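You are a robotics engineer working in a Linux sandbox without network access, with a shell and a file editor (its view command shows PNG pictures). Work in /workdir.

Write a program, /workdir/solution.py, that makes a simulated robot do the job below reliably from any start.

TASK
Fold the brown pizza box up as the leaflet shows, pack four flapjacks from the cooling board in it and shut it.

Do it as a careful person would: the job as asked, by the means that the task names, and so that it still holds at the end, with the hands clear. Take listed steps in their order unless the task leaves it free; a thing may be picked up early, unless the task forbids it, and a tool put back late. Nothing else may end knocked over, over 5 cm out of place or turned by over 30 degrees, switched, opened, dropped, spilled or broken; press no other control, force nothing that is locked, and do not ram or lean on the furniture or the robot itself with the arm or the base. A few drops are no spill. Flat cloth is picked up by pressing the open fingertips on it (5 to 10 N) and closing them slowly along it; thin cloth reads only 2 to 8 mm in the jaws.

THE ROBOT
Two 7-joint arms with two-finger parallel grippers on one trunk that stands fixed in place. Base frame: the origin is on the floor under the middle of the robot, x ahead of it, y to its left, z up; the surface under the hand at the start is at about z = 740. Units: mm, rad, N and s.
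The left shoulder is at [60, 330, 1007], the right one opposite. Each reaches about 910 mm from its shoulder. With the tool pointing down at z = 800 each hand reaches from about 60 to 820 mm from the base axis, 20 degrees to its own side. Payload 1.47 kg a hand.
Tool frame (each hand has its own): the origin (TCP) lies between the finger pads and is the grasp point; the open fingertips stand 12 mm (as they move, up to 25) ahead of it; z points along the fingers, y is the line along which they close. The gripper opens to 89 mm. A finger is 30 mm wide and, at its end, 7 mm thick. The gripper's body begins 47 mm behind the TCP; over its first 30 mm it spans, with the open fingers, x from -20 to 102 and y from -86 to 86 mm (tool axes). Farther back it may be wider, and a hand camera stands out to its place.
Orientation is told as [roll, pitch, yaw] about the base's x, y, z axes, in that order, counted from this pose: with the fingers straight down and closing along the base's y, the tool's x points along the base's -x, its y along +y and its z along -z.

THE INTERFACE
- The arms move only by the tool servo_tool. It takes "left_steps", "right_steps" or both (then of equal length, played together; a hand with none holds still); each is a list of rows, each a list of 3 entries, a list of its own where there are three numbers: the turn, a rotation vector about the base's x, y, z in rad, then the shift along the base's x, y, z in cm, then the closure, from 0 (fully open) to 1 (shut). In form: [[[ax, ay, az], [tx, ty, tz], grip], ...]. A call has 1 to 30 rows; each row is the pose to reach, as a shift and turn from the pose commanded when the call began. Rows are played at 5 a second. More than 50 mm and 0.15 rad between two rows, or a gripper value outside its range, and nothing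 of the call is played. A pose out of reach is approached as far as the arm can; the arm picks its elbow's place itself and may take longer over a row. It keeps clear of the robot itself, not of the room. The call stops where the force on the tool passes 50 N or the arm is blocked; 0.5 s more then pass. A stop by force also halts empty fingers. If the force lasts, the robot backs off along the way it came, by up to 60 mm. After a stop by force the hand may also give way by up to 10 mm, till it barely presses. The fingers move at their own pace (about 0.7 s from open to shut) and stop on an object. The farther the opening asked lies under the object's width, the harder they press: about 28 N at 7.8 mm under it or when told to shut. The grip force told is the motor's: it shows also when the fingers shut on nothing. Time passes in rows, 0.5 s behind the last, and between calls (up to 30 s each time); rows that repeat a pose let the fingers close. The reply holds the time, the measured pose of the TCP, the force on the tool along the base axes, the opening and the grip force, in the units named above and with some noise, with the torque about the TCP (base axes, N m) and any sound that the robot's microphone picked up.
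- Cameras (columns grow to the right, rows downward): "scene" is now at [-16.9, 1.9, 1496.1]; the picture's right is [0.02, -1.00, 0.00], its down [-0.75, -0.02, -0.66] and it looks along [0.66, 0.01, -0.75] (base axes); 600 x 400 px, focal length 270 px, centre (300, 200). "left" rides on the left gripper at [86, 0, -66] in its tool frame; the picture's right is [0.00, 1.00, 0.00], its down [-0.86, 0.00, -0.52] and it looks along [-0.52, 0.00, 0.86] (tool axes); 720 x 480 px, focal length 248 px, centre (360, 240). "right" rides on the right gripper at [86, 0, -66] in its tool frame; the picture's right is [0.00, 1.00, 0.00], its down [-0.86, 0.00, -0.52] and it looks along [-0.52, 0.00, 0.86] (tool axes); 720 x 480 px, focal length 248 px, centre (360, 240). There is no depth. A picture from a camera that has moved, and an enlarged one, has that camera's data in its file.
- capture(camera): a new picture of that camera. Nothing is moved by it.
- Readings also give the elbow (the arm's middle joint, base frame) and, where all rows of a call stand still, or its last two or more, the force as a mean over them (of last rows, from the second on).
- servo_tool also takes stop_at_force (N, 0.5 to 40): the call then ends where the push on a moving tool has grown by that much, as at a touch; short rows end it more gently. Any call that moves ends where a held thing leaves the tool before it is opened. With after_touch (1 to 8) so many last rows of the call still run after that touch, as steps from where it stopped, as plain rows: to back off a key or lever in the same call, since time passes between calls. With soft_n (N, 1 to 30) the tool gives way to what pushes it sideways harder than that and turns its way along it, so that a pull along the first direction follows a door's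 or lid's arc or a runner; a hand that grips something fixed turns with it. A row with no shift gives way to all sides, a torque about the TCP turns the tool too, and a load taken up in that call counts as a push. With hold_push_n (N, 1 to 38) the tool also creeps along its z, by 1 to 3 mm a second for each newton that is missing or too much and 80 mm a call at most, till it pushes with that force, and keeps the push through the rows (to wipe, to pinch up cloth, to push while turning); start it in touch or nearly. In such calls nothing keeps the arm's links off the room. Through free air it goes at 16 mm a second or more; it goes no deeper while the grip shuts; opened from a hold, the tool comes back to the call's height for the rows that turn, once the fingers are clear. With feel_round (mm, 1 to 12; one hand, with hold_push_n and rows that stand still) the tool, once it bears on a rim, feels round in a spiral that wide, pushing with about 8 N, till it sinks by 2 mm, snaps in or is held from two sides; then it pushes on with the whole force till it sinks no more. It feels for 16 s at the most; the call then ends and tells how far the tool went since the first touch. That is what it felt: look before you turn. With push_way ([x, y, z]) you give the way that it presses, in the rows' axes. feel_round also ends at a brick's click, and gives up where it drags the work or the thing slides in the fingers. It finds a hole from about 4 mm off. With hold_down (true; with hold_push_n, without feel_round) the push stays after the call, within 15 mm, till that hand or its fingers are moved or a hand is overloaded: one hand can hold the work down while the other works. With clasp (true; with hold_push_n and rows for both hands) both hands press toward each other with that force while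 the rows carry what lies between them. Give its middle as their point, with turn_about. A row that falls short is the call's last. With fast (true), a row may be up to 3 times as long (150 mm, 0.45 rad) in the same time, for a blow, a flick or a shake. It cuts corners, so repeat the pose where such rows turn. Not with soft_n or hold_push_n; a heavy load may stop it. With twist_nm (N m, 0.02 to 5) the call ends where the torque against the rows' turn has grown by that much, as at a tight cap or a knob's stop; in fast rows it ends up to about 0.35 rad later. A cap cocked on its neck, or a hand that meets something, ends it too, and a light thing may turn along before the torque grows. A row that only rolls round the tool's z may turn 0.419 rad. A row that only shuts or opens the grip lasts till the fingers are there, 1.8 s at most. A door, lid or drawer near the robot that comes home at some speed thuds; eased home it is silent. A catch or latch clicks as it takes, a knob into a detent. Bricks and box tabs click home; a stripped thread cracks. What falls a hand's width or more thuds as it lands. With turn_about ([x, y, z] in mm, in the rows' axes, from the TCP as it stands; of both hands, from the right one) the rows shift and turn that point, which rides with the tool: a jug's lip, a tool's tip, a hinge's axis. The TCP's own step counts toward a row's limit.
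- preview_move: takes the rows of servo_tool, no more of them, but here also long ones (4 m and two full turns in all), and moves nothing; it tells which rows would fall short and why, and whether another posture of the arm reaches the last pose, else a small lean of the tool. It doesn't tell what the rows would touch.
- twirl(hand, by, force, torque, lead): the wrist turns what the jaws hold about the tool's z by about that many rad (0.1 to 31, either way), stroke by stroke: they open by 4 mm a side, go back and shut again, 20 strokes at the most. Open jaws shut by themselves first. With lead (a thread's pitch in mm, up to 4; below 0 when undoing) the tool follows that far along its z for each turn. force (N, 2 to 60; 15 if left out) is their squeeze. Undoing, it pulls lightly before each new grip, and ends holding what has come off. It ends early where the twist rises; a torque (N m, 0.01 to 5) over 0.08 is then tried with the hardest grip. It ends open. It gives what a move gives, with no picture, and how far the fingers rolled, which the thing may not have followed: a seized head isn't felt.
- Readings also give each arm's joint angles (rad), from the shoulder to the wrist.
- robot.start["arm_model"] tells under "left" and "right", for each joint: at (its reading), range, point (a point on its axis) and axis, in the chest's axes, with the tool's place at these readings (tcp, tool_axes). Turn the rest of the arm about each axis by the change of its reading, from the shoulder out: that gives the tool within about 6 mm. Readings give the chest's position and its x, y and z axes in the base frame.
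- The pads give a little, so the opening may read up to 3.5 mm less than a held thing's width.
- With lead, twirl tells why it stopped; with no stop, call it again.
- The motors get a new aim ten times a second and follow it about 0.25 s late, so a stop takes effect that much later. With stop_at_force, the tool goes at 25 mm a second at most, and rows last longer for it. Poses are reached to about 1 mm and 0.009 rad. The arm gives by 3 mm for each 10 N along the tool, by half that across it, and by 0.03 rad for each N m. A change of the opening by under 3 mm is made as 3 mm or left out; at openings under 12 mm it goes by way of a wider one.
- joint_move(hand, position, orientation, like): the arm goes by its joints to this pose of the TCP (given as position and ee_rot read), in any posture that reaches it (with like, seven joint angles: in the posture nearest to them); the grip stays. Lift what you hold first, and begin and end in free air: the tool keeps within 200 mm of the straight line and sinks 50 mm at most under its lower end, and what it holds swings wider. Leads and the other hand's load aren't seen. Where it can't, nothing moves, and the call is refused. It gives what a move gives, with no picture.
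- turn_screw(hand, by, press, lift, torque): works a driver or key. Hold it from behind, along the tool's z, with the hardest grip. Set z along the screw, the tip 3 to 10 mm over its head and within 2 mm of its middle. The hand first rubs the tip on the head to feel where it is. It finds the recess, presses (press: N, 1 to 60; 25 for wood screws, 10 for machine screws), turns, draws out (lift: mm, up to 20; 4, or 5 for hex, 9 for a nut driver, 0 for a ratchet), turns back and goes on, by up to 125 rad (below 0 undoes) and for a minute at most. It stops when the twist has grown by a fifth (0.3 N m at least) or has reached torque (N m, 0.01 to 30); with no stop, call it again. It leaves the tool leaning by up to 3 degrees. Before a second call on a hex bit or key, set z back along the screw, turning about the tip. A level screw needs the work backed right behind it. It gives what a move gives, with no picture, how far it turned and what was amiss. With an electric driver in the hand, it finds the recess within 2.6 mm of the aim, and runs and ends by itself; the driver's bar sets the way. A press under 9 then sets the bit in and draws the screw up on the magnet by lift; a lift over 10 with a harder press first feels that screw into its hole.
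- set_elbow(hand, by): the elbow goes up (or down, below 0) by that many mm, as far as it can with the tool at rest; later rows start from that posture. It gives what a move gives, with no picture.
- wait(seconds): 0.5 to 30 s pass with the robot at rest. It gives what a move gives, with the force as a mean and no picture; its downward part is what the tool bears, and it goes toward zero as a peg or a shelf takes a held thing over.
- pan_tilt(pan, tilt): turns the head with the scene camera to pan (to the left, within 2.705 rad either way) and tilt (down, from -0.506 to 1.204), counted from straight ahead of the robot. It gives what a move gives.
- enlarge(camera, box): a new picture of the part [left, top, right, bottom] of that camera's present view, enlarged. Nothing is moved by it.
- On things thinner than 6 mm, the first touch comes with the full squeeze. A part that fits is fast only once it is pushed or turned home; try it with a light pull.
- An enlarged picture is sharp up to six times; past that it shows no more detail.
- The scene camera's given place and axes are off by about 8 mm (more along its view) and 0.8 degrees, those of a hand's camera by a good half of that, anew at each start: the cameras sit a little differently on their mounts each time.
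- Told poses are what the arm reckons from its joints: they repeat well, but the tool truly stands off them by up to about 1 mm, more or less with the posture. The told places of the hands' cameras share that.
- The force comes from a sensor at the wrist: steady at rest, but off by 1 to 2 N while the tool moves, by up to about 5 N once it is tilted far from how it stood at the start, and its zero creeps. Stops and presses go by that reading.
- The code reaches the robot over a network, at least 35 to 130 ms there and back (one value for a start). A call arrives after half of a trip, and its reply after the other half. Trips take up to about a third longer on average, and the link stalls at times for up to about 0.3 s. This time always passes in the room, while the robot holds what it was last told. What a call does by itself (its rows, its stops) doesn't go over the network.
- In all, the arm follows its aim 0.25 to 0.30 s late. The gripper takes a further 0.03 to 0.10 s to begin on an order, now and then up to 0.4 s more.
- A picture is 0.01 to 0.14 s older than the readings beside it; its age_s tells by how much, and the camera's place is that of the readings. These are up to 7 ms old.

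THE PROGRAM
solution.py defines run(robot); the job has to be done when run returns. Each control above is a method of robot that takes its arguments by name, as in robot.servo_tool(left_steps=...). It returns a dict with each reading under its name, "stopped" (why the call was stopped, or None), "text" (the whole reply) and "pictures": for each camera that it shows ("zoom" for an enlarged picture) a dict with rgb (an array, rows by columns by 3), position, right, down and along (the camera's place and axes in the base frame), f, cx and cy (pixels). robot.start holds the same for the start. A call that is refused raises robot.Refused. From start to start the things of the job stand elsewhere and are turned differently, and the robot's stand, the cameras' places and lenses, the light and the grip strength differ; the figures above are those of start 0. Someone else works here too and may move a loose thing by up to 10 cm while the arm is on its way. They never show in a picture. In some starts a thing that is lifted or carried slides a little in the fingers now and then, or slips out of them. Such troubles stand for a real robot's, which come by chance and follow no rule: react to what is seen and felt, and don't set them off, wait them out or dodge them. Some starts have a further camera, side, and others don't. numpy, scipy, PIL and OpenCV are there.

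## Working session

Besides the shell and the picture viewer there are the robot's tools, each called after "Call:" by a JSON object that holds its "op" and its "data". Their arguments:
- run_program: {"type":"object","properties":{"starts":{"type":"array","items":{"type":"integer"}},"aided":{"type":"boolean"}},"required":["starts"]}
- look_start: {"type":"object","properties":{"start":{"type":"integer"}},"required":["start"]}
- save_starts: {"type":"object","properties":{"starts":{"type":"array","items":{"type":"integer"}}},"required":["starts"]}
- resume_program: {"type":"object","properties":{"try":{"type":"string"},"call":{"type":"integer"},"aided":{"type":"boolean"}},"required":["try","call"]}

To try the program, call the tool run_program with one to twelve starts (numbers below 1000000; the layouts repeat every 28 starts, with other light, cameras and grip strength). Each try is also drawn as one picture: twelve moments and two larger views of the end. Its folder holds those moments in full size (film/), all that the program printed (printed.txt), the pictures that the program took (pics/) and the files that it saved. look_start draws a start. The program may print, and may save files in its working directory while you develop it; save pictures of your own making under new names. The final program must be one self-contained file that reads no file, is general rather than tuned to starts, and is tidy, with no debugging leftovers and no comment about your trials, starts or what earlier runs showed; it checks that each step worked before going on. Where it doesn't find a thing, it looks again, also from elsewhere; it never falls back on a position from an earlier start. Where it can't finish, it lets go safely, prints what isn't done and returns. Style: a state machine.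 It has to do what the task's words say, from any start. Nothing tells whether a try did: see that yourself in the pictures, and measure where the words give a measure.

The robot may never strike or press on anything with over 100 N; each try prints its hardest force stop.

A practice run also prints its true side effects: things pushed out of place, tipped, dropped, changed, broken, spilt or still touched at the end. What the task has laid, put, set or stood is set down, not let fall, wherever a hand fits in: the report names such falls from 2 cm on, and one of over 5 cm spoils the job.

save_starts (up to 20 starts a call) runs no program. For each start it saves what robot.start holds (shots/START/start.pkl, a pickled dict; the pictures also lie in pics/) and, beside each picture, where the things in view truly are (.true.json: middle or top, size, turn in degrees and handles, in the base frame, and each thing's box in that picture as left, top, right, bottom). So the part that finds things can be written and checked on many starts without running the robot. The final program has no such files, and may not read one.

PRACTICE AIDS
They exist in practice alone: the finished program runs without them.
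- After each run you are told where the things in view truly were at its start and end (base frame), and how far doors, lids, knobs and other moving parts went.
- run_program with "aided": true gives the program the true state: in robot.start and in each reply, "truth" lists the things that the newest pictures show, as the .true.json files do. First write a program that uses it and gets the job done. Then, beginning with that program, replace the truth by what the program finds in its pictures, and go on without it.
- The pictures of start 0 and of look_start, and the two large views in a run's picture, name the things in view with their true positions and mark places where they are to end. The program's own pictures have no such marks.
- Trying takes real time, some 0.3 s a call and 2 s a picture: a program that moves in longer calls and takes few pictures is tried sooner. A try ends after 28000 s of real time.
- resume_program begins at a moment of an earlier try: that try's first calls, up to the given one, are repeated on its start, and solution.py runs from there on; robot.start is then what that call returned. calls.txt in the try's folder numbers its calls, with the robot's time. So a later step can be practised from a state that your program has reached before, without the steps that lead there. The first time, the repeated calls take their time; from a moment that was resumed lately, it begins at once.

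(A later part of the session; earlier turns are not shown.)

```bash
cd /workdir && ls && cat b.sh && cat dev/r4.py && wc -l src/*.py solution.py
```

```text
b.sh
col.py
dev
ed.py
geom.py
last.sh
lay.py
lg.sh
log.txt
mk.sh
mock.py
mont.py
ortho.py
ov.py
ov2.py
pics
res.sh
runs
shots
solution.py
src
src_bak1
start0
summ.py
t1.py
t2.py
t3.py
t4.py
t5.py
t_c.py
t_plan.py
t_search.py
tl.py
topd.py
topd2.py
trace.txt
#!/bin/bash
python3 - "$@" <<'P'
import sys,glob
s='\n\n\n'.join(open(f).read().strip('\n') for f in sorted(glob.glob('/workdir/src/[a-z]_*.py')))+'\n'
if len(sys.argv)>1: s+=open('/workdir/dev/harness.py').read()+''.join(open(f).read() for f in sys.argv[1:])
compile(s,'solution.py','exec'); open('/workdir/solution.py','w').write(s)
P
def run(robot):
    spy = Spy(robot); job = spy.job = Job(spy)
    def measure(views, *names):
        job.box = job.box.changed(**{n: t['now'] for n, t in spy.fresh.items() if 'now' in t and n in names})
    if TRUTH: job.measure = measure
    watch(job, spy, 'locate', 'measure')
    for name in ('survey', 'align', 'fold_sides', 'fold_ears', 'fold_front', 'raise_lid', 'fold_lid_flaps', 'pack', 'shut', 'recover'):
        def staged(_f=getattr(job, name), _n=name):
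            job.state = _n; spy.wait(seconds=0.5); tag = _n
            while tag in SNAPS: tag += ':'
            if job.room: snapshot(job, spy, tag)
            print('==', tag, spy.n, 't=%.0f' % spy.t)
            if _n == 'recover':
                job.troubles = getattr(job, 'troubles', 0) + 1
                if job.troubles > MAX_TROUBLES: raise SystemExit
            return _f()
        setattr(job, name, staged)
    def packed(_f=job.packed):
        r = _f(); print('  packed', [job.box.local(j.world((0, 0, 0)))[:2].round() for j in r], 'true', [(job.box.local(t['centre']).round(), round(wrap(t['yaw'] - job.box['yaw'], 180)), t['tilt']) for t in spy.jacks if abs(job.box.local(t['centre'])).max() < 90]); return r
    job.packed = packed
    def fit2(views, box, *a, _f=fit, **k):
        r = _f(views, box, *a, **k)
        if traceback.extract_stack()[-2].name == 'slide': spy.vs(r[0], '  leg to %.0f %s/%s' % (box['yaw'] % 360, sum(o.matched for o in r[1]), sum(o.seen for o in r[1])))
        return r
    globals()['fit'] = fit2
    try:
        if SNAP:
            restore(job, spy, SNAP[1]); first = getattr(job, SNAP[0]); job.survey = first
            pending = job.pending
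            def start(): job.pending = pending; return first()
            job.survey = start
        job.run()
    except (Exception, SystemExit):
        print(traceback.format_exc()[-600:])
    job.overview(); spy.vs(job.box, 'end')
    print({k: v['now'] for k, v in spy.parts.items() if 'now' in v})
TRUTH = False; MAX_TROUBLES = 1
   164 src/a_geom.py
   335 src/b_vision.py
   204 src/c_arms.py
   132 src/d_plans.py
   633 src/e_job.py
  1578 solution.py
  3046 total
```

```bash
cd /workdir && cat src/e_job.py
```

```text
# ---------------------------------------------------------------- the job

State = Enum('State', 'SURVEY ALIGN SIDES EARS FRONT RAISE_LID LID_FLAPS PACK SHUT RECOVER DONE')

WORK = {
    State.SURVEY: 'finding the flat box',
    State.SIDES: 'folding the sides up',
    State.EARS: 'folding the ears in',
    State.FRONT: 'rolling the front wall over',
    State.RAISE_LID: 'raising the back wall and lid',
    State.LID_FLAPS: "folding the lid's wings and flap",
    State.PACK: 'packing the four flapjacks',
    State.SHUT: 'shutting the box',
}
TRIES = 4
FLAPJACKS = 4
SLOTS = (-1, -28), (1, -28), (-1, 31), (1, 31)      # side and y of each flapjack's place in the tray
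EARS = [f'{which} {end} ear' for end in ('back', 'front') for which in SIDES]
FOLDS = {
    State.SIDES: ('far side', 'near side', *EARS),
    State.EARS: ('far side', 'near side', *EARS),
    State.FRONT: ('front wall', 'wall top', 'inner wall'),
    State.RAISE_LID: ('back wall', 'lid'),
    State.LID_FLAPS: ('back wall', 'far wing', 'near wing', 'flap'),
    State.PACK: ('back wall', 'lid'),
    State.SHUT: ('back wall', 'lid', 'flap'),
}


class Job:
    def __init__(self, robot):
        self.robot = robot
        self.arms = Arms(robot)
        self.left, self.right = self.arms.hands
        self.head = Camera(0.8, 8)
        self.box = self.place = Box()
        self.room = None
        self.pending = State.SURVEY

    def run(self):
        steps = {State.SURVEY: self.survey, State.ALIGN: self.align, State.SIDES: self.fold_sides,
                 State.EARS: self.fold_ears, State.FRONT: self.fold_front, State.RAISE_LID: self.raise_lid,
                 State.LID_FLAPS: self.fold_lid_flaps, State.PACK: self.pack, State.SHUT: self.shut,
                 State.RECOVER: self.recover}
        state, failures = State.SURVEY, Counter()
        while state is not State.DONE:
            if state in WORK:
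                self.pending = state
            try:
                state = steps[state]()
            except (Trouble, self.robot.Refused) as trouble:
                print(f'While {WORK[self.pending]}: {trouble}.')
                failures[self.pending] += 1
                if failures[self.pending] > TRIES + FLAPJACKS * (self.pending is State.PACK):
                    return self.give_up()
                state = State.RECOVER
        print('The box is folded, packed and shut.')

    def give_up(self):
        self.clear_hands()
        print('Not done:', '; '.join(text for state, text in WORK.items() if state.value >= self.pending.value))

    def clear_hands(self):
        for action in Hand.let_go, Hand.park:
            for hand in self.right, self.left:
                try:
                    action(hand)
                except (Trouble, self.robot.Refused) as trouble:
                    print(f'While drawing the {hand.name} hand back: {trouble}.')

    def recover(self):
        """Let go, find the box afresh and see how far it is folded."""
        self.clear_hands()
        if self.pending is State.SURVEY:
            return State.SURVEY
        overview = self.overview()
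        self.box, _ = fit([overview], search(overview, self.box, range(0, 360, 4))[0])
        views = [self.close_up(overview, self.box.corners())]
        for hand in self.right, self.left:
            hand.go(self.over(hand, self.box.world((0, 40, 0)), 90 * hand.side, 230))
            views.append(self.see(hand))
            hand.go(hand.parked)
        for _ in range(2):
            self.box, outlines = fit(views, self.box)
            self.measure(views, *FOLDS[self.pending])
        if not agree(fit(views, self.box)[1]):
            raise Trouble('the box is not found')
        self.room = Room(overview, self.box)
        return State.ALIGN

    # ---- looking

    def see(self, hand):
        return View(hand.camera, self.robot.capture(camera=hand.name)['pictures'][hand.name])

    def overview(self):
        return View(self.head, self.robot.capture(camera='scene')['pictures']['scene'])

    def close_up(self, overview, points):
        """The part of the head camera's view that holds these points, enlarged."""
        pixels = overview.project(points)
        corners = np.clip([pixels.min(0) - 12, pixels.max(0) + 12], 0, overview.shape[::-1])
        return View(self.head, self.robot.enlarge(camera='scene', box=corners.ravel().tolist())['pictures']['zoom'])

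    def over(self, hand, point, facing, height):
        """A pose from which the hand's camera has this point in its clear view."""
        tip = vec(*point[:2], TABLE + height) + way(facing) * (0.38 * height - 60)
        tip[0] = min(tip[0], self.room.edge + 220, 600)
        tip[1] = hand.side * max(hand.side * tip[1], -200)
        return hand.pointing(tip, facing, width=OPEN)

    def locate(self, *hands):
        """Find the box anew with the cameras of these hands, from where they are."""
        views = [self.see(hand) for hand in hands]
        box, outlines = fit(views, self.box, [name for name in ('back wall', 'lid') if 2 < self.box[name] < 80])
        if not agree(outlines):
            raise Trouble('the box is not where it was')
        self.box = box
        return views

    def measure(self, views, *names):
        self.box = fit_folds(views, self.box, names)

    def assume(self, angle, *names):
        self.box = self.box.changed(**dict.fromkeys(names, angle))

    def hover(self, hand, spot, facing, height=130):
        hand.go(*hand.via(hand.at(self.box, (*spot, height), facing, width=OPEN), 75))

    def check(self, hand, least, *names):
        """Measure the named folds with this hand's camera and make sure that they stand at this angle or more."""
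        self.measure([self.see(hand)], *names)
        for name in names:
            if self.box[name] < least:
                raise Trouble(f'the {name} stands at only {self.box[name]:.0f} degrees')

    def in_place(self, along_x, along_y, turn):
        return (abs(self.box['x'] - self.place['x']) < along_x and abs(self.box['y'] - self.place['y']) < along_y
                and abs(wrap(self.box['yaw'] - WORK_YAW)) < turn)

    def survey(self):
        """Find the blank and the free table round it, and learn from the blank how the cameras sit."""
        self.arms.take_posture()
        self.arms.read(self.robot.pan_tilt(pan=0.0, tilt=0.85))
        overview = self.overview()
        self.box, _ = fit([overview], search(overview, self.box, range(0, 360, 4))[0])
        self.room = Room(overview, self.box)
        views = [overview, self.close_up(overview, self.box.corners())]
        middle = self.box.world((0, 60, 0))
        for hand in self.right, self.left:
            for facing, aside, height in (90, 150, 190), (90, -50, 110), (0, -20, 260), (0, 90, 120):
                hand.go(self.over(hand, middle + vec(0, aside * hand.side, 0), facing * hand.side, height))
                views.append(self.see(hand))
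            hand.go(hand.parked)
        cameras = [self.head, self.left.camera, self.right.camera]
        self.box, outlines = fit(views, self.box, cameras=cameras, reaches=(40, 25, 12, 6, 3))
        if not all(agree([outline]) for outline in outlines[1:]):
            raise Trouble('the views of the blank do not agree')
        for camera in cameras:
            camera.settle_colours(views, self.box)
        self.room = Room(overview, self.box)
        self.pending = State.SIDES
        return State.ALIGN

    # ---- moving the box to its place

    def align(self):
        """Slide the flat blank, or drag the finished tray, to where both arms can work on it."""
        tray = self.pending.value > State.FRONT.value
        for _ in range(14):
            route = plan_route(self.room, self.box, -60 if tray else -90)
            self.place = route[-1]
            if self.in_place(9, 15, 4):
                return self.pending
            (self.drag if tray else self.slide)([self.box] + route)
        raise Trouble('the box does not come to its place')

    def on_front_wall(self, place, height=30, width=0.0, tilt=0):
        """The left hand astride the front wall, with the tray tipped forward by this angle."""
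        point = vec(0, -78, 0) + about((1, 0, 0), tilt) @ vec(0, 5, height)
        return self.left.at(place, point, FAR, FRONT, tilt, width)

    def pinch_front(self):
        left = self.left
        if left.holding:
            return
        left.go(*left.via(self.on_front_wall(self.box, 120, OPEN), 85))
        self.locate(*self.arms.hands)
        left.go(self.on_front_wall(self.box, 70, 36), self.on_front_wall(self.box, 30, 36), step=25)
        left.go(self.on_front_wall(self.box), dwell=4)
        left.holding = True
        if not 6 < left.pose.width < 13:
            raise Trouble('the left fingers miss the front wall')

    def release_front(self):
        self.left.go(self.left.aim.opened(30), dwell=2)
        self.left.lift_off(60)

    def drag(self, route):
        self.hover(self.right, (0, 200), BACK, 200)
        self.pinch_front()
        self.right.go(self.right.parked)
        self.left.go(*[self.on_front_wall(place) for place in route[2:]], step=20, turn=5, dwell=2)
        self.box = route[-1]
        self.hover(self.right, (0, 200), BACK, 200)
        self.locate(self.right)

    def slide(self, route):
        """Slide the blank under both hands along as much of the route as one stroke allows."""
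        while not (spots := press_spots(self.arms, self.room, route)):
            route = route[:-1]
            if len(route) < 2:
                raise Trouble('there is no place on the blank for both hands')

        def pressing(hand, place, height):
            facing = 90 * hand.side + place['yaw'] - (route[0]['yaw'] + route[-1]['yaw']) / 2
            spot = place.world(spots[self.arms.hands.index(hand)] + UP * (CARD + 15 * sin(10) + height))
            return hand.pointing(spot - 15 * way(facing), facing, 10 * way(facing))

        hands = self.arms.hands
        self.arms.go({hand: hand.via(pressing(hand, self.box, 70), 90) for hand in hands})
        self.locate(*hands)
        if np.linalg.norm(self.box.world((0, 60, 0)) - route[0].world((0, 60, 0))) > 15:
            return
        self.arms.go({hand: [pressing(hand, self.box, 6)] for hand in hands})
        heights = {}
        for hand in hands:
            if not hand.go(pressing(hand, self.box, -6), step=2, stop_at_force=3):
                raise Trouble('a hand misses the blank')
            heights[hand] = hand.pose.tip()[2] - pressing(hand, self.box, 0).tip()[2] - 3
        self.arms.go({hand: [pressing(hand, self.box, heights[hand])] for hand in hands}, dwell=1)
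        for leg in np.array_split(route[1:], math.ceil(len(route) / 5)):
            for hand in hands:
                heights[hand] -= np.clip((9 - hand.force[2]) / 3.3, -2, 2)
            self.arms.go({hand: [pressing(hand, step, heights[hand]) for step in leg] for hand in hands}, step=20)
            self.box = fit([self.see(hand) for hand in hands], leg[-1])[0]
            if np.linalg.norm(self.box.corners() - leg[-1].corners(), axis=1).max() > 22:
                break
        self.arms.go({hand: [pressing(hand, leg[-1], 8), pressing(hand, leg[-1], 90)] for hand in hands})
        self.locate(*hands)

    # ---- folding the tray

    def hold_down(self, hand, spot, width, force, pull=0, lean=20):
        """Press a flat panel onto the table, the hand leaning away from the other one."""
        if hand.holding:
            return
        facing = FRONT if hand is self.left else BACK

        def pose():
            return hand.at(self.box, (*spot, CARD + 3 + 15 * sin(lean)), facing, facing, lean, width)

        hand.go(*hand.via(hand.above(pose(), 75), 85))
        self.locate(*self.arms.hands)
        if not self.in_place(20, 40, 8):
            raise Trouble('the box has left its place')
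        hand.go(hand.above(pose(), 50), pose(), step=25)
        hand.hold(force, pull)

    def fold_up(self, name, offset, facing, peak, seconds, width=OPEN):
        """Fold a panel that lies flat with the right hand, so far over that it springs back to where it should be."""
        hand, crease = self.right, Crease(self.right, self.box, name, offset, facing)
        length, radius = crease.length, crease.length - 10
        if self.box[name] < 20:
            on_table = crease.feel_table(length + 8, 70)
            u = crease.lean_on_edge(12.5, 0.5)
            hand.go(crease.pose(u, 2), *[crease.arc(angle, u) for angle in (11, 22, 33, 44)], step=6, dwell=3)
            if not on_table:
                crease = Crease(hand, self.box, name, offset, facing)
            hand.go(crease.pose(length + 2, 22), crease.pose(length + 5, 15), crease.pose(length + 5, 2), step=10)
        else:
            hand.go(*hand.via(crease.pose(length + 5, 2), 70))
        hand.go(crease.pose(length - 6, 2, 8), *[crease.arc(a, length - 8, 15) for a in np.linspace(15, 56, 6)], step=14)
        hand.go(crease.pose(13, radius - 4, 10, (OPEN + width) / 2),
                *[crease.on_face(angle, radius, width) for angle in np.linspace(90, peak, 6)], step=8, dwell=2)
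        for _ in range(2):
            short = crease.on_face(peak, radius, width).tcp - hand.pose.tcp
            hand.go(hand.aim.shifted(short), dwell=2)
        hand.go(hand.aim, dwell=5 * seconds)
        hand.go(*[crease.on_face(a, r, width) for a, r in ((peak - 18, radius), (100, radius + 4), (75, radius + 6))],
                crease.pose(25, 75, width=width), step=15)

    def fold_sides(self):
        for which, sign in SIDES.items():
            name = f'{which} side'
            if self.box[name] >= 70:
                continue
            if self.left.holding:
                self.left.lift_off()
            self.hover(self.right, (0, 70), BACK)
            self.hold_down(self.left, (-15 * sign, -50), 50, 37, 4 * sign * self.box.axes[:, 0])
            self.locate(self.right)
            self.fold_up(name, (0, 35), BACK, 152, 6)
            self.assume(87, name)
            self.assume(-12, f'{which} front ear', f'{which} back ear')
            self.hover(self.right, (0, 70), BACK)
            self.check(self.right, 70, name)
        return State.EARS

    def fold_ear(self, hand, sign, end, peak):
        """Sweep a closed finger round the ear's crease."""
        def pose(angle, z=9):
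            along, face = vec(-sin(angle), cos(angle)), vec(cos(angle), sin(angle))
            x, y = vec(82, 73) + 40 * along + face * (13.5 * abs(face[0]) + 15 * abs(face[1]) + 1.5)
            return hand.at(self.box, (sign * x, end * y, z), BACK * end)

        hand.go(*hand.via(pose(-55), 75))
        hand.go(*[pose(angle) for angle in np.linspace(-30, peak, 12)], step=16, dwell=22)
        hand.go(*[pose(angle) for angle in (peak - 20, peak - 40, 100, 80, 60)], pose(60, 85), step=25)

    def fold_ears(self):
        for end, sign, peak, hand, holder, spot in (('back', 1, 166, self.right, self.left, (-15, -50)),
                                                    ('front', -1, 152, self.left, self.right, (0, 30))):
< truncated lines 314-327 >
...       self.check(hand, 65, *names)
        return State.FRONT

    def raise_front(self):
        """Lift the long front panel by its edge, lightly enough that only the crease at the base gives."""
        hand, crease = self.left, Crease(self.left, self.box, 'front wall', (0, 0), FAR)
        crease.length = length = 101
        crease.feel_table(length + 8, 70)
        u = crease.lean_on_edge(5, 0)

        def arc(angle, lean=3, deeper=0):
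            radius = u - deeper - min(1.5, angle / 12)
            return crease.pose(radius * cos(angle) + 1.5 * sin(angle), 1 + u * sin(angle), lean)

        hand.go(*[arc(angle) for angle in (4, 8, 12, 15, 15, 11, 7, 4)], arc(3, deeper=-2), arc(2, deeper=-4),
                crease.pose(length + 3, 4), crease.pose(length + 3, 1), crease.pose(u, 1), step=8)
        hand.go(*[arc(a, 3 + min(a, 27), a / 6) for a in np.linspace(4, 70, 14)], step=14, dwell=6)
        hand.go(crease.pose(85, 75, 30), crease.pose(length + 12, 70, 30), step=20)
        self.assume(30, 'front wall')

    def roll_front(self):
        """Stand the front wall up, back it with one finger and roll the inner wall over with the other."""
        hand = self.left

        def pose(point, lean, width=0.0):
            return hand.at(self.box, (0, *point), FAR, FRONT, lean, width, BACK)

        def raising(angle, radius):
            return pose(vec(-76.5 - radius * cos(angle) - 7 * sin(angle), 1.5 + radius * sin(angle) - 7 * cos(angle)), 50)

        def rolling(slope):
            along, face = vec(cos(slope), sin(slope)), vec(-sin(slope), cos(slope))
            hinge, radius = (vec(-76.5, 49.6), 30) if slope >= 0 else (vec(-69.6, 49.6), np.interp(slope, [-60, 0], [36, 23]))
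            point = hinge + radius * along + 1.5 * face
            span = point - vec(np.interp(slope, [-80, -50], [-79, -83]), np.interp(slope, [-70, 20], [16, 35]))
            lean = min(50, heading(span))
            return pose(point + face * max(0, 7 * sin(slope - lean)), lean, np.linalg.norm(span))

        if self.box['wall top'] < 25:
            hand.go(pose((-195, 60), 45), pose((-185, 24), 50), raising(20, 85))
            hand.go(*[raising(angle, np.interp(angle, [50, 80], [85, 78])) for angle in range(30, 91, 10)], step=14)
            hand.go(*[rolling(slope) for slope in (90, 75, 60, 45)], step=6, turn=4.5, dwell=1)
        else:
            hand.go(*hand.via(rolling(45).shifted(self.box.axes @ vec(0, -65, 0)), 110))
            hand.go(rolling(45), step=8)
        hand.go(*[rolling(slope) for slope in (30, 15, *range(0, -81, -10))], step=3, turn=3, dwell=1)
        hand.go(pose((-73, 16), 0), step=5, dwell=5)
        if hand.pose.width > 13:
            raise Trouble('the inner wall does not roll over')

    def latch(self):
        """Press the wall top down while the pinch lets the tabs find their slots."""
        left, right = self.left, self.right
        right.lift_off(70)
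        right.go(*[right.at(self.box, point, BACK, NEAR, 40) for point in ((70, 20, 100), (70, -73, 85), (66, -73, 63))])
        for force in 10, 22, 32:
            right.press(force)
        clicks = 0
        for width in 14, 18, 22, 26:
            left.go(left.aim.opened(width), dwell=2)
            clicks += self.arms.text.count('click')
            if clicks >= 2:
                break
        left.go(left.aim.opened(30), dwell=2)
        right.lift_off(50)
        right.go(right.at(self.box, (70, 60, 120), BACK, NEAR, 20, OPEN))
        left.lift_off(70)

    def fold_front(self):
        left = self.left
        self.hover(left, (0, -140), FAR)
        self.hold_down(self.right, (0, 30), 50, 30, lean=30)
        self.locate(left)
        if self.box['front wall'] < 15:
            self.raise_front()
            self.check(left, 15, 'front wall')
        self.roll_front()
        self.latch()
        self.assume(90, *FOLDS[State.FRONT], 'far side', 'near side', 'far front ear', 'near front ear')
        self.hover(self.right, (0, 20), BACK)
        self.locate(self.right)
        self.check(self.right, 78, 'front wall')
        self.pending = State.RAISE_LID
        return State.ALIGN

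    # ---- folding the lid

    def behind(self, point, lean=55):
        """The right hand, shut and leaning back, with its fingertips at this (y, z)."""
        return self.right.at(self.box, (0, *point), FAR, BACK, lean)

    def swing_lid(self, bend):
        """Hold the tray, get a finger under the lid, stand the back wall up and bend the lid forward by this angle."""
        left, right = self.left, self.right
        self.hover(right, (0, 200), BACK, 200)
        self.pinch_front()
        end = 143 if self.box['flap'] > 30 else 183
        slope = self.box['back wall']
        reach = lid_point(slope, 0, end)[0]
        self.arms.go({left: [self.on_front_wall(self.box, tilt=12 if slope < 10 else 0)],
                      right: [self.behind((reach + 70, 150), 30), self.behind((reach + 45, 40))]}, turn=6)
        height = max(14, lid_point(slope - 10, 0, end)[1] - 10)
        right.go(self.behind((reach + 35, height)), self.behind((reach - 24, height)), step=20)

        def pushing(back, lid=0):
            return self.behind(lid_point(back, lid, np.interp(back, [20, 80], [end - 23, 122]), 8))

        start = max(20, slope)
        self.arms.go({left: [self.on_front_wall(self.box)], right: [pushing(start)]}, step=10, turn=3)
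        right.go(*[pushing(back) for back in np.linspace(start, 90, 5)], pushing(90, bend / 2), pushing(90, bend),
                 step=22, dwell=10)
        right.go(pushing(90, 5), pushing(65, 5), pushing(40), self.behind(lid_point(33, 0, end + 60), 45), step=30)
        self.assume(45, 'back wall')
        self.assume(bend / 3, 'lid')

    def raise_lid(self):
        """Crease the back wall up, then lay the lid back on the table, where its wings and flap can be folded."""
        right = self.right
        self.swing_lid(6)
        right.go(right.at(self.box, (0, 300, 260), BACK, width=OPEN))
        self.check(right, 25, 'back wall')

        def pressing(back, radius):
            return self.behind(lid_point(back, 0, radius, -6), 30)

        right.go(*[pressing(*at) for at in ((65, 230), (60, 165), (45, 165), (30, 165), (15, 150), (1, 135))],
                 step=30, dwell=25)
        right.go(pressing(20, 150), pressing(40, 165), step=30)
        self.release_front()
        self.assume(8, 'back wall')
        self.assume(0, 'lid')
        return State.LID_FLAPS

    def hold_lid(self, spot, width, pull, lean=20):
        if self.left.holding:
            self.left.lift_off(60)
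            self.assume(6, 'back wall')
        self.hover(self.right, (0, 260), BACK, 150)
        self.hold_down(self.left, spot, width, 37, self.box.axes @ pull, lean)
        self.assume(0, 'back wall', 'lid')
        self.locate(self.right)

    def fold_lid_flaps(self):
        for which, sign in SIDES.items():
            name = f'{which} wing'
            if self.box[name] < 80:
                self.hold_lid((-15 * sign, 152), 50, vec(4 * sign, 0, 0))
                self.fold_up(name, (0, 222), BACK, 165, 6)
                self.assume(92, name)
                self.hover(self.right, (0, 260), BACK)
                self.check(self.right, 80, name)
        if self.box['flap'] < 50:
            self.hold_lid((20, 170), 0, vec(0, 4, 0), 25)
            self.fold_up('flap', (-25, 0), FAR, 120, 5, 45)
            self.assume(68, 'flap')
            self.hover(self.right, (0, 290), FAR)
            self.check(self.right, 50, 'flap')
        if self.left.holding:
            self.left.lift_off(90)
            self.assume(6, 'back wall')
        self.prop_lid()
        return State.PACK

    def prop_lid(self):
        """Leave the lid half raised and creased, ready to be shut."""
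        if self.box['back wall'] < 25:
            self.swing_lid(27)
            self.right.go(self.right.at(self.box, (0, 260, 260), BACK, width=OPEN))
            self.check(self.right, 25, 'back wall')
        if self.left.holding:
            self.release_front()

    # ---- packing

    def in_tray(self, jack):
        return all(abs(self.box.local(jack.world((0, 0, 0)))[:2]) < 75)

    def packed(self):
        """Look into the tray, and find the box anew on the way."""
        self.hover(self.left, (0, -10), FRONT)
        view, = self.locate(self.left)
        return [jack for jack in find_flapjacks(view, CARD) if self.in_tray(jack)]

    def loose(self, wanted):
        """Look for this many flapjacks outside the box: with the head, then from two places with the left hand."""
        left, found = self.left, []
        left.park()
        middle = vec(self.room.edge + 250, self.box['y'] + 280, TABLE)
        for facing in None, 90, 0:
            if facing is None:
                view = self.close_up(self.overview(), middle + vec((-250, 280, 0), (280, -250, 0), (-250, -250, 0)))
            else:
                left.go(self.over(left, middle, facing, 260))
                view = self.see(left)
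            found += [jack for jack in find_flapjacks(view, BOARD_HEIGHT)
                      if jack['x'] > self.room.edge and not self.in_tray(jack) and not jack.near(found, 35)]
            if len(found) >= wanted:
                break
        if not found:
            raise Trouble('no more flapjacks are found')
        return sorted(found, key=lambda jack: math.dist((jack['x'], jack['y']), left.shoulder[:2]))

    def pick(self, jack, others):
        """Take the flapjack up gently. Returns the grasp."""
        left = self.left
        for _ in range(3):
            grasp = min((Grasp(left, jack, quarter) for quarter in range(4)), key=lambda g: g.cost(others))
            if grasp.lean == math.inf:
                raise Trouble('a flapjack is out of reach')
            left.go(*left.via(left.within_reach(grasp.over(jack, 85)), 100))
            seen = jack.near(find_flapjacks(self.see(left), BOARD_HEIGHT), 35)
            if not seen:
                raise Trouble('a flapjack is not where it was')
            before, jack = jack, seen[0].changed(yaw=jack['yaw'] + wrap(seen[0]['yaw'] - jack['yaw'], 180))
            if jack.near([before], 12) and abs(jack['yaw'] - before['yaw']) < 20:
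                break
        left.go(grasp.over(jack, 35), grasp.over(jack, 6), step=20)
        left.go(grasp.over(jack, -BOARD_HEIGHT - 3), step=2, stop_at_force=3)
        left.go(left.aim._replace(tcp=left.pose.tcp + 3 * UP).opened(grasp.span + 4), dwell=2)
        left.go(left.aim.opened(grasp.span - 2.8), dwell=3)
        if left.grip < 1.5:
            raise Trouble('the fingers close on nothing')
        left.loaded = True
        left.go(left.within_reach(left.aim.shifted(UP * 28)), step=10)
        return grasp

    def put(self, grasp, side, y):
        """Carry the flapjack low over the table to the front of the tray, then over its wall and set it down."""
        left = self.left

        def pose(x, y, height):
            return left.at(self.box, (x, y, height + 3 + 15 * sin(grasp.lean)), FRONT, BACK, grasp.lean, left.aim.width)

        x = side * (9 + grasp.span / 2)
        gate = pose(x, -135, 38)
        corner = gate.shifted(vec(0, max(0, left.aim.tcp[1] - gate.tcp[1]), 0))
        corner = corner.shifted(vec(np.clip(left.aim.tcp[0] - gate.tcp[0], 0, 80), 0, 0))
        left.go(corner, gate, pose(x, -120, 64), pose(x, y, 64), step=35)
        self.locate(left)
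        if left.grip < 1.5:
            raise Trouble('the flapjack has slipped out')
        left.go(pose(x, y, 55), pose(x, y, CARD + 12), step=15)
        left.go(pose(x, y, CARD - 4), step=1.2, stop_at_force=3)
        left.loaded = False
        left.go(left.aim.opened(grasp.span + 6), dwell=2)
        left.go(left.aim.shifted(-60 * left.aim.axes[:, 2]), step=20)

    def pack(self):
        self.right.park()
        packed, loose = self.packed(), []
        while len(packed) < FLAPJACKS:
            loose = loose or self.loose(FLAPJACKS - len(packed))
            taken = [self.box.local(jack.world((0, 0, 0)))[:2] for jack in packed]
            side, y = max(SLOTS, key=lambda slot: min([50] + [math.dist((30 * slot[0], slot[1]), at) for at in taken]))
            self.put(self.pick(loose.pop(), loose), side, y)
            before, packed = packed, self.packed()
            if len(packed) <= len(before):
                raise Trouble('the flapjack is not in the tray')
        return State.SHUT

    # ---- shutting

    def straddling(self, point, lean):
        """The right hand, open, with its outer pad at this (y, z) behind the back wall."""
        return self.right.at(self.box, (0, *point), FAR, BACK, lean, OPEN, BACK)

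    def closing(self, lid):
        """The right hand backing the back wall with one finger while the other holds the lid at this angle."""
        pad = vec(79.5, 38)
        clear = (pad - lid_point(90, 0, 0)) @ vec(cos(lid), sin(lid)) - CARD / 2
        return self.straddling(pad, math.degrees(math.acos(clear / OPEN)) - lid)

    def guiding(self, point):
        """The left hand, shut and leaning forward, with the back of its fingertips at this (y, z)."""
        return self.left.at(self.box, (0, point[0] - 7 * cos(55), point[1] - 7 * sin(55)), FAR, FRONT, 55)

    def shut(self):
        """Bring the lid down with the right hand while the left stops the tray and guides the flap in."""
        left, right = self.left, self.right
        self.prop_lid()
        self.hover(left, (0, -60), FRONT, 150)
        self.locate(left)
        stop = [self.guiding((-90, 42)), self.guiding((-79, 42))]
        left.go(self.guiding((-110, 90)), *stop, step=25)
        right.go(*right.via(self.straddling((290, 60), 55), 150), self.straddling((230, 45), 65))
        right.go(self.straddling((79.5, 38), 65), self.closing(68), step=15, turn=4, dwell=1)
        left.go(self.guiding((-105, 50)), self.guiding(flap_point(68, 65, 33, 14)), step=15)
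        left.go(*[self.guiding(flap_point(68, flap, 33)) for flap in (70, 80, 90, 100, 108)], step=6, dwell=1)
        for lid, flap, radius in (73, 103, 26), (79, 99, 15):
            self.arms.go({left: [self.guiding(flap_point(lid, flap, radius))], right: [self.closing(lid)]},
                         step=5, turn=2.3, dwell=1)
        left.go(self.guiding((-95, 66)), *stop, step=15)
        right.go(self.closing(93), turn=2, dwell=20)
        right.go(*[right.aim.shifted(self.box.axes @ by) for by in ((0, 10, 10), (0, 30, 100))], step=10)
        left.go(self.guiding((-115, 60)), self.guiding((-130, 130)), step=25)
        self.assume(90, 'back wall', 'lid', 'flap')
        self.hover(right, (0, 110), BACK, 150)
        self.robot.wait(seconds=4)
        self.locate(right)
        self.check(right, 82, 'back wall', 'lid')
        for hand in self.arms.hands:
            hand.park()
        return State.DONE


def run(robot):
    Job(robot).run()
```

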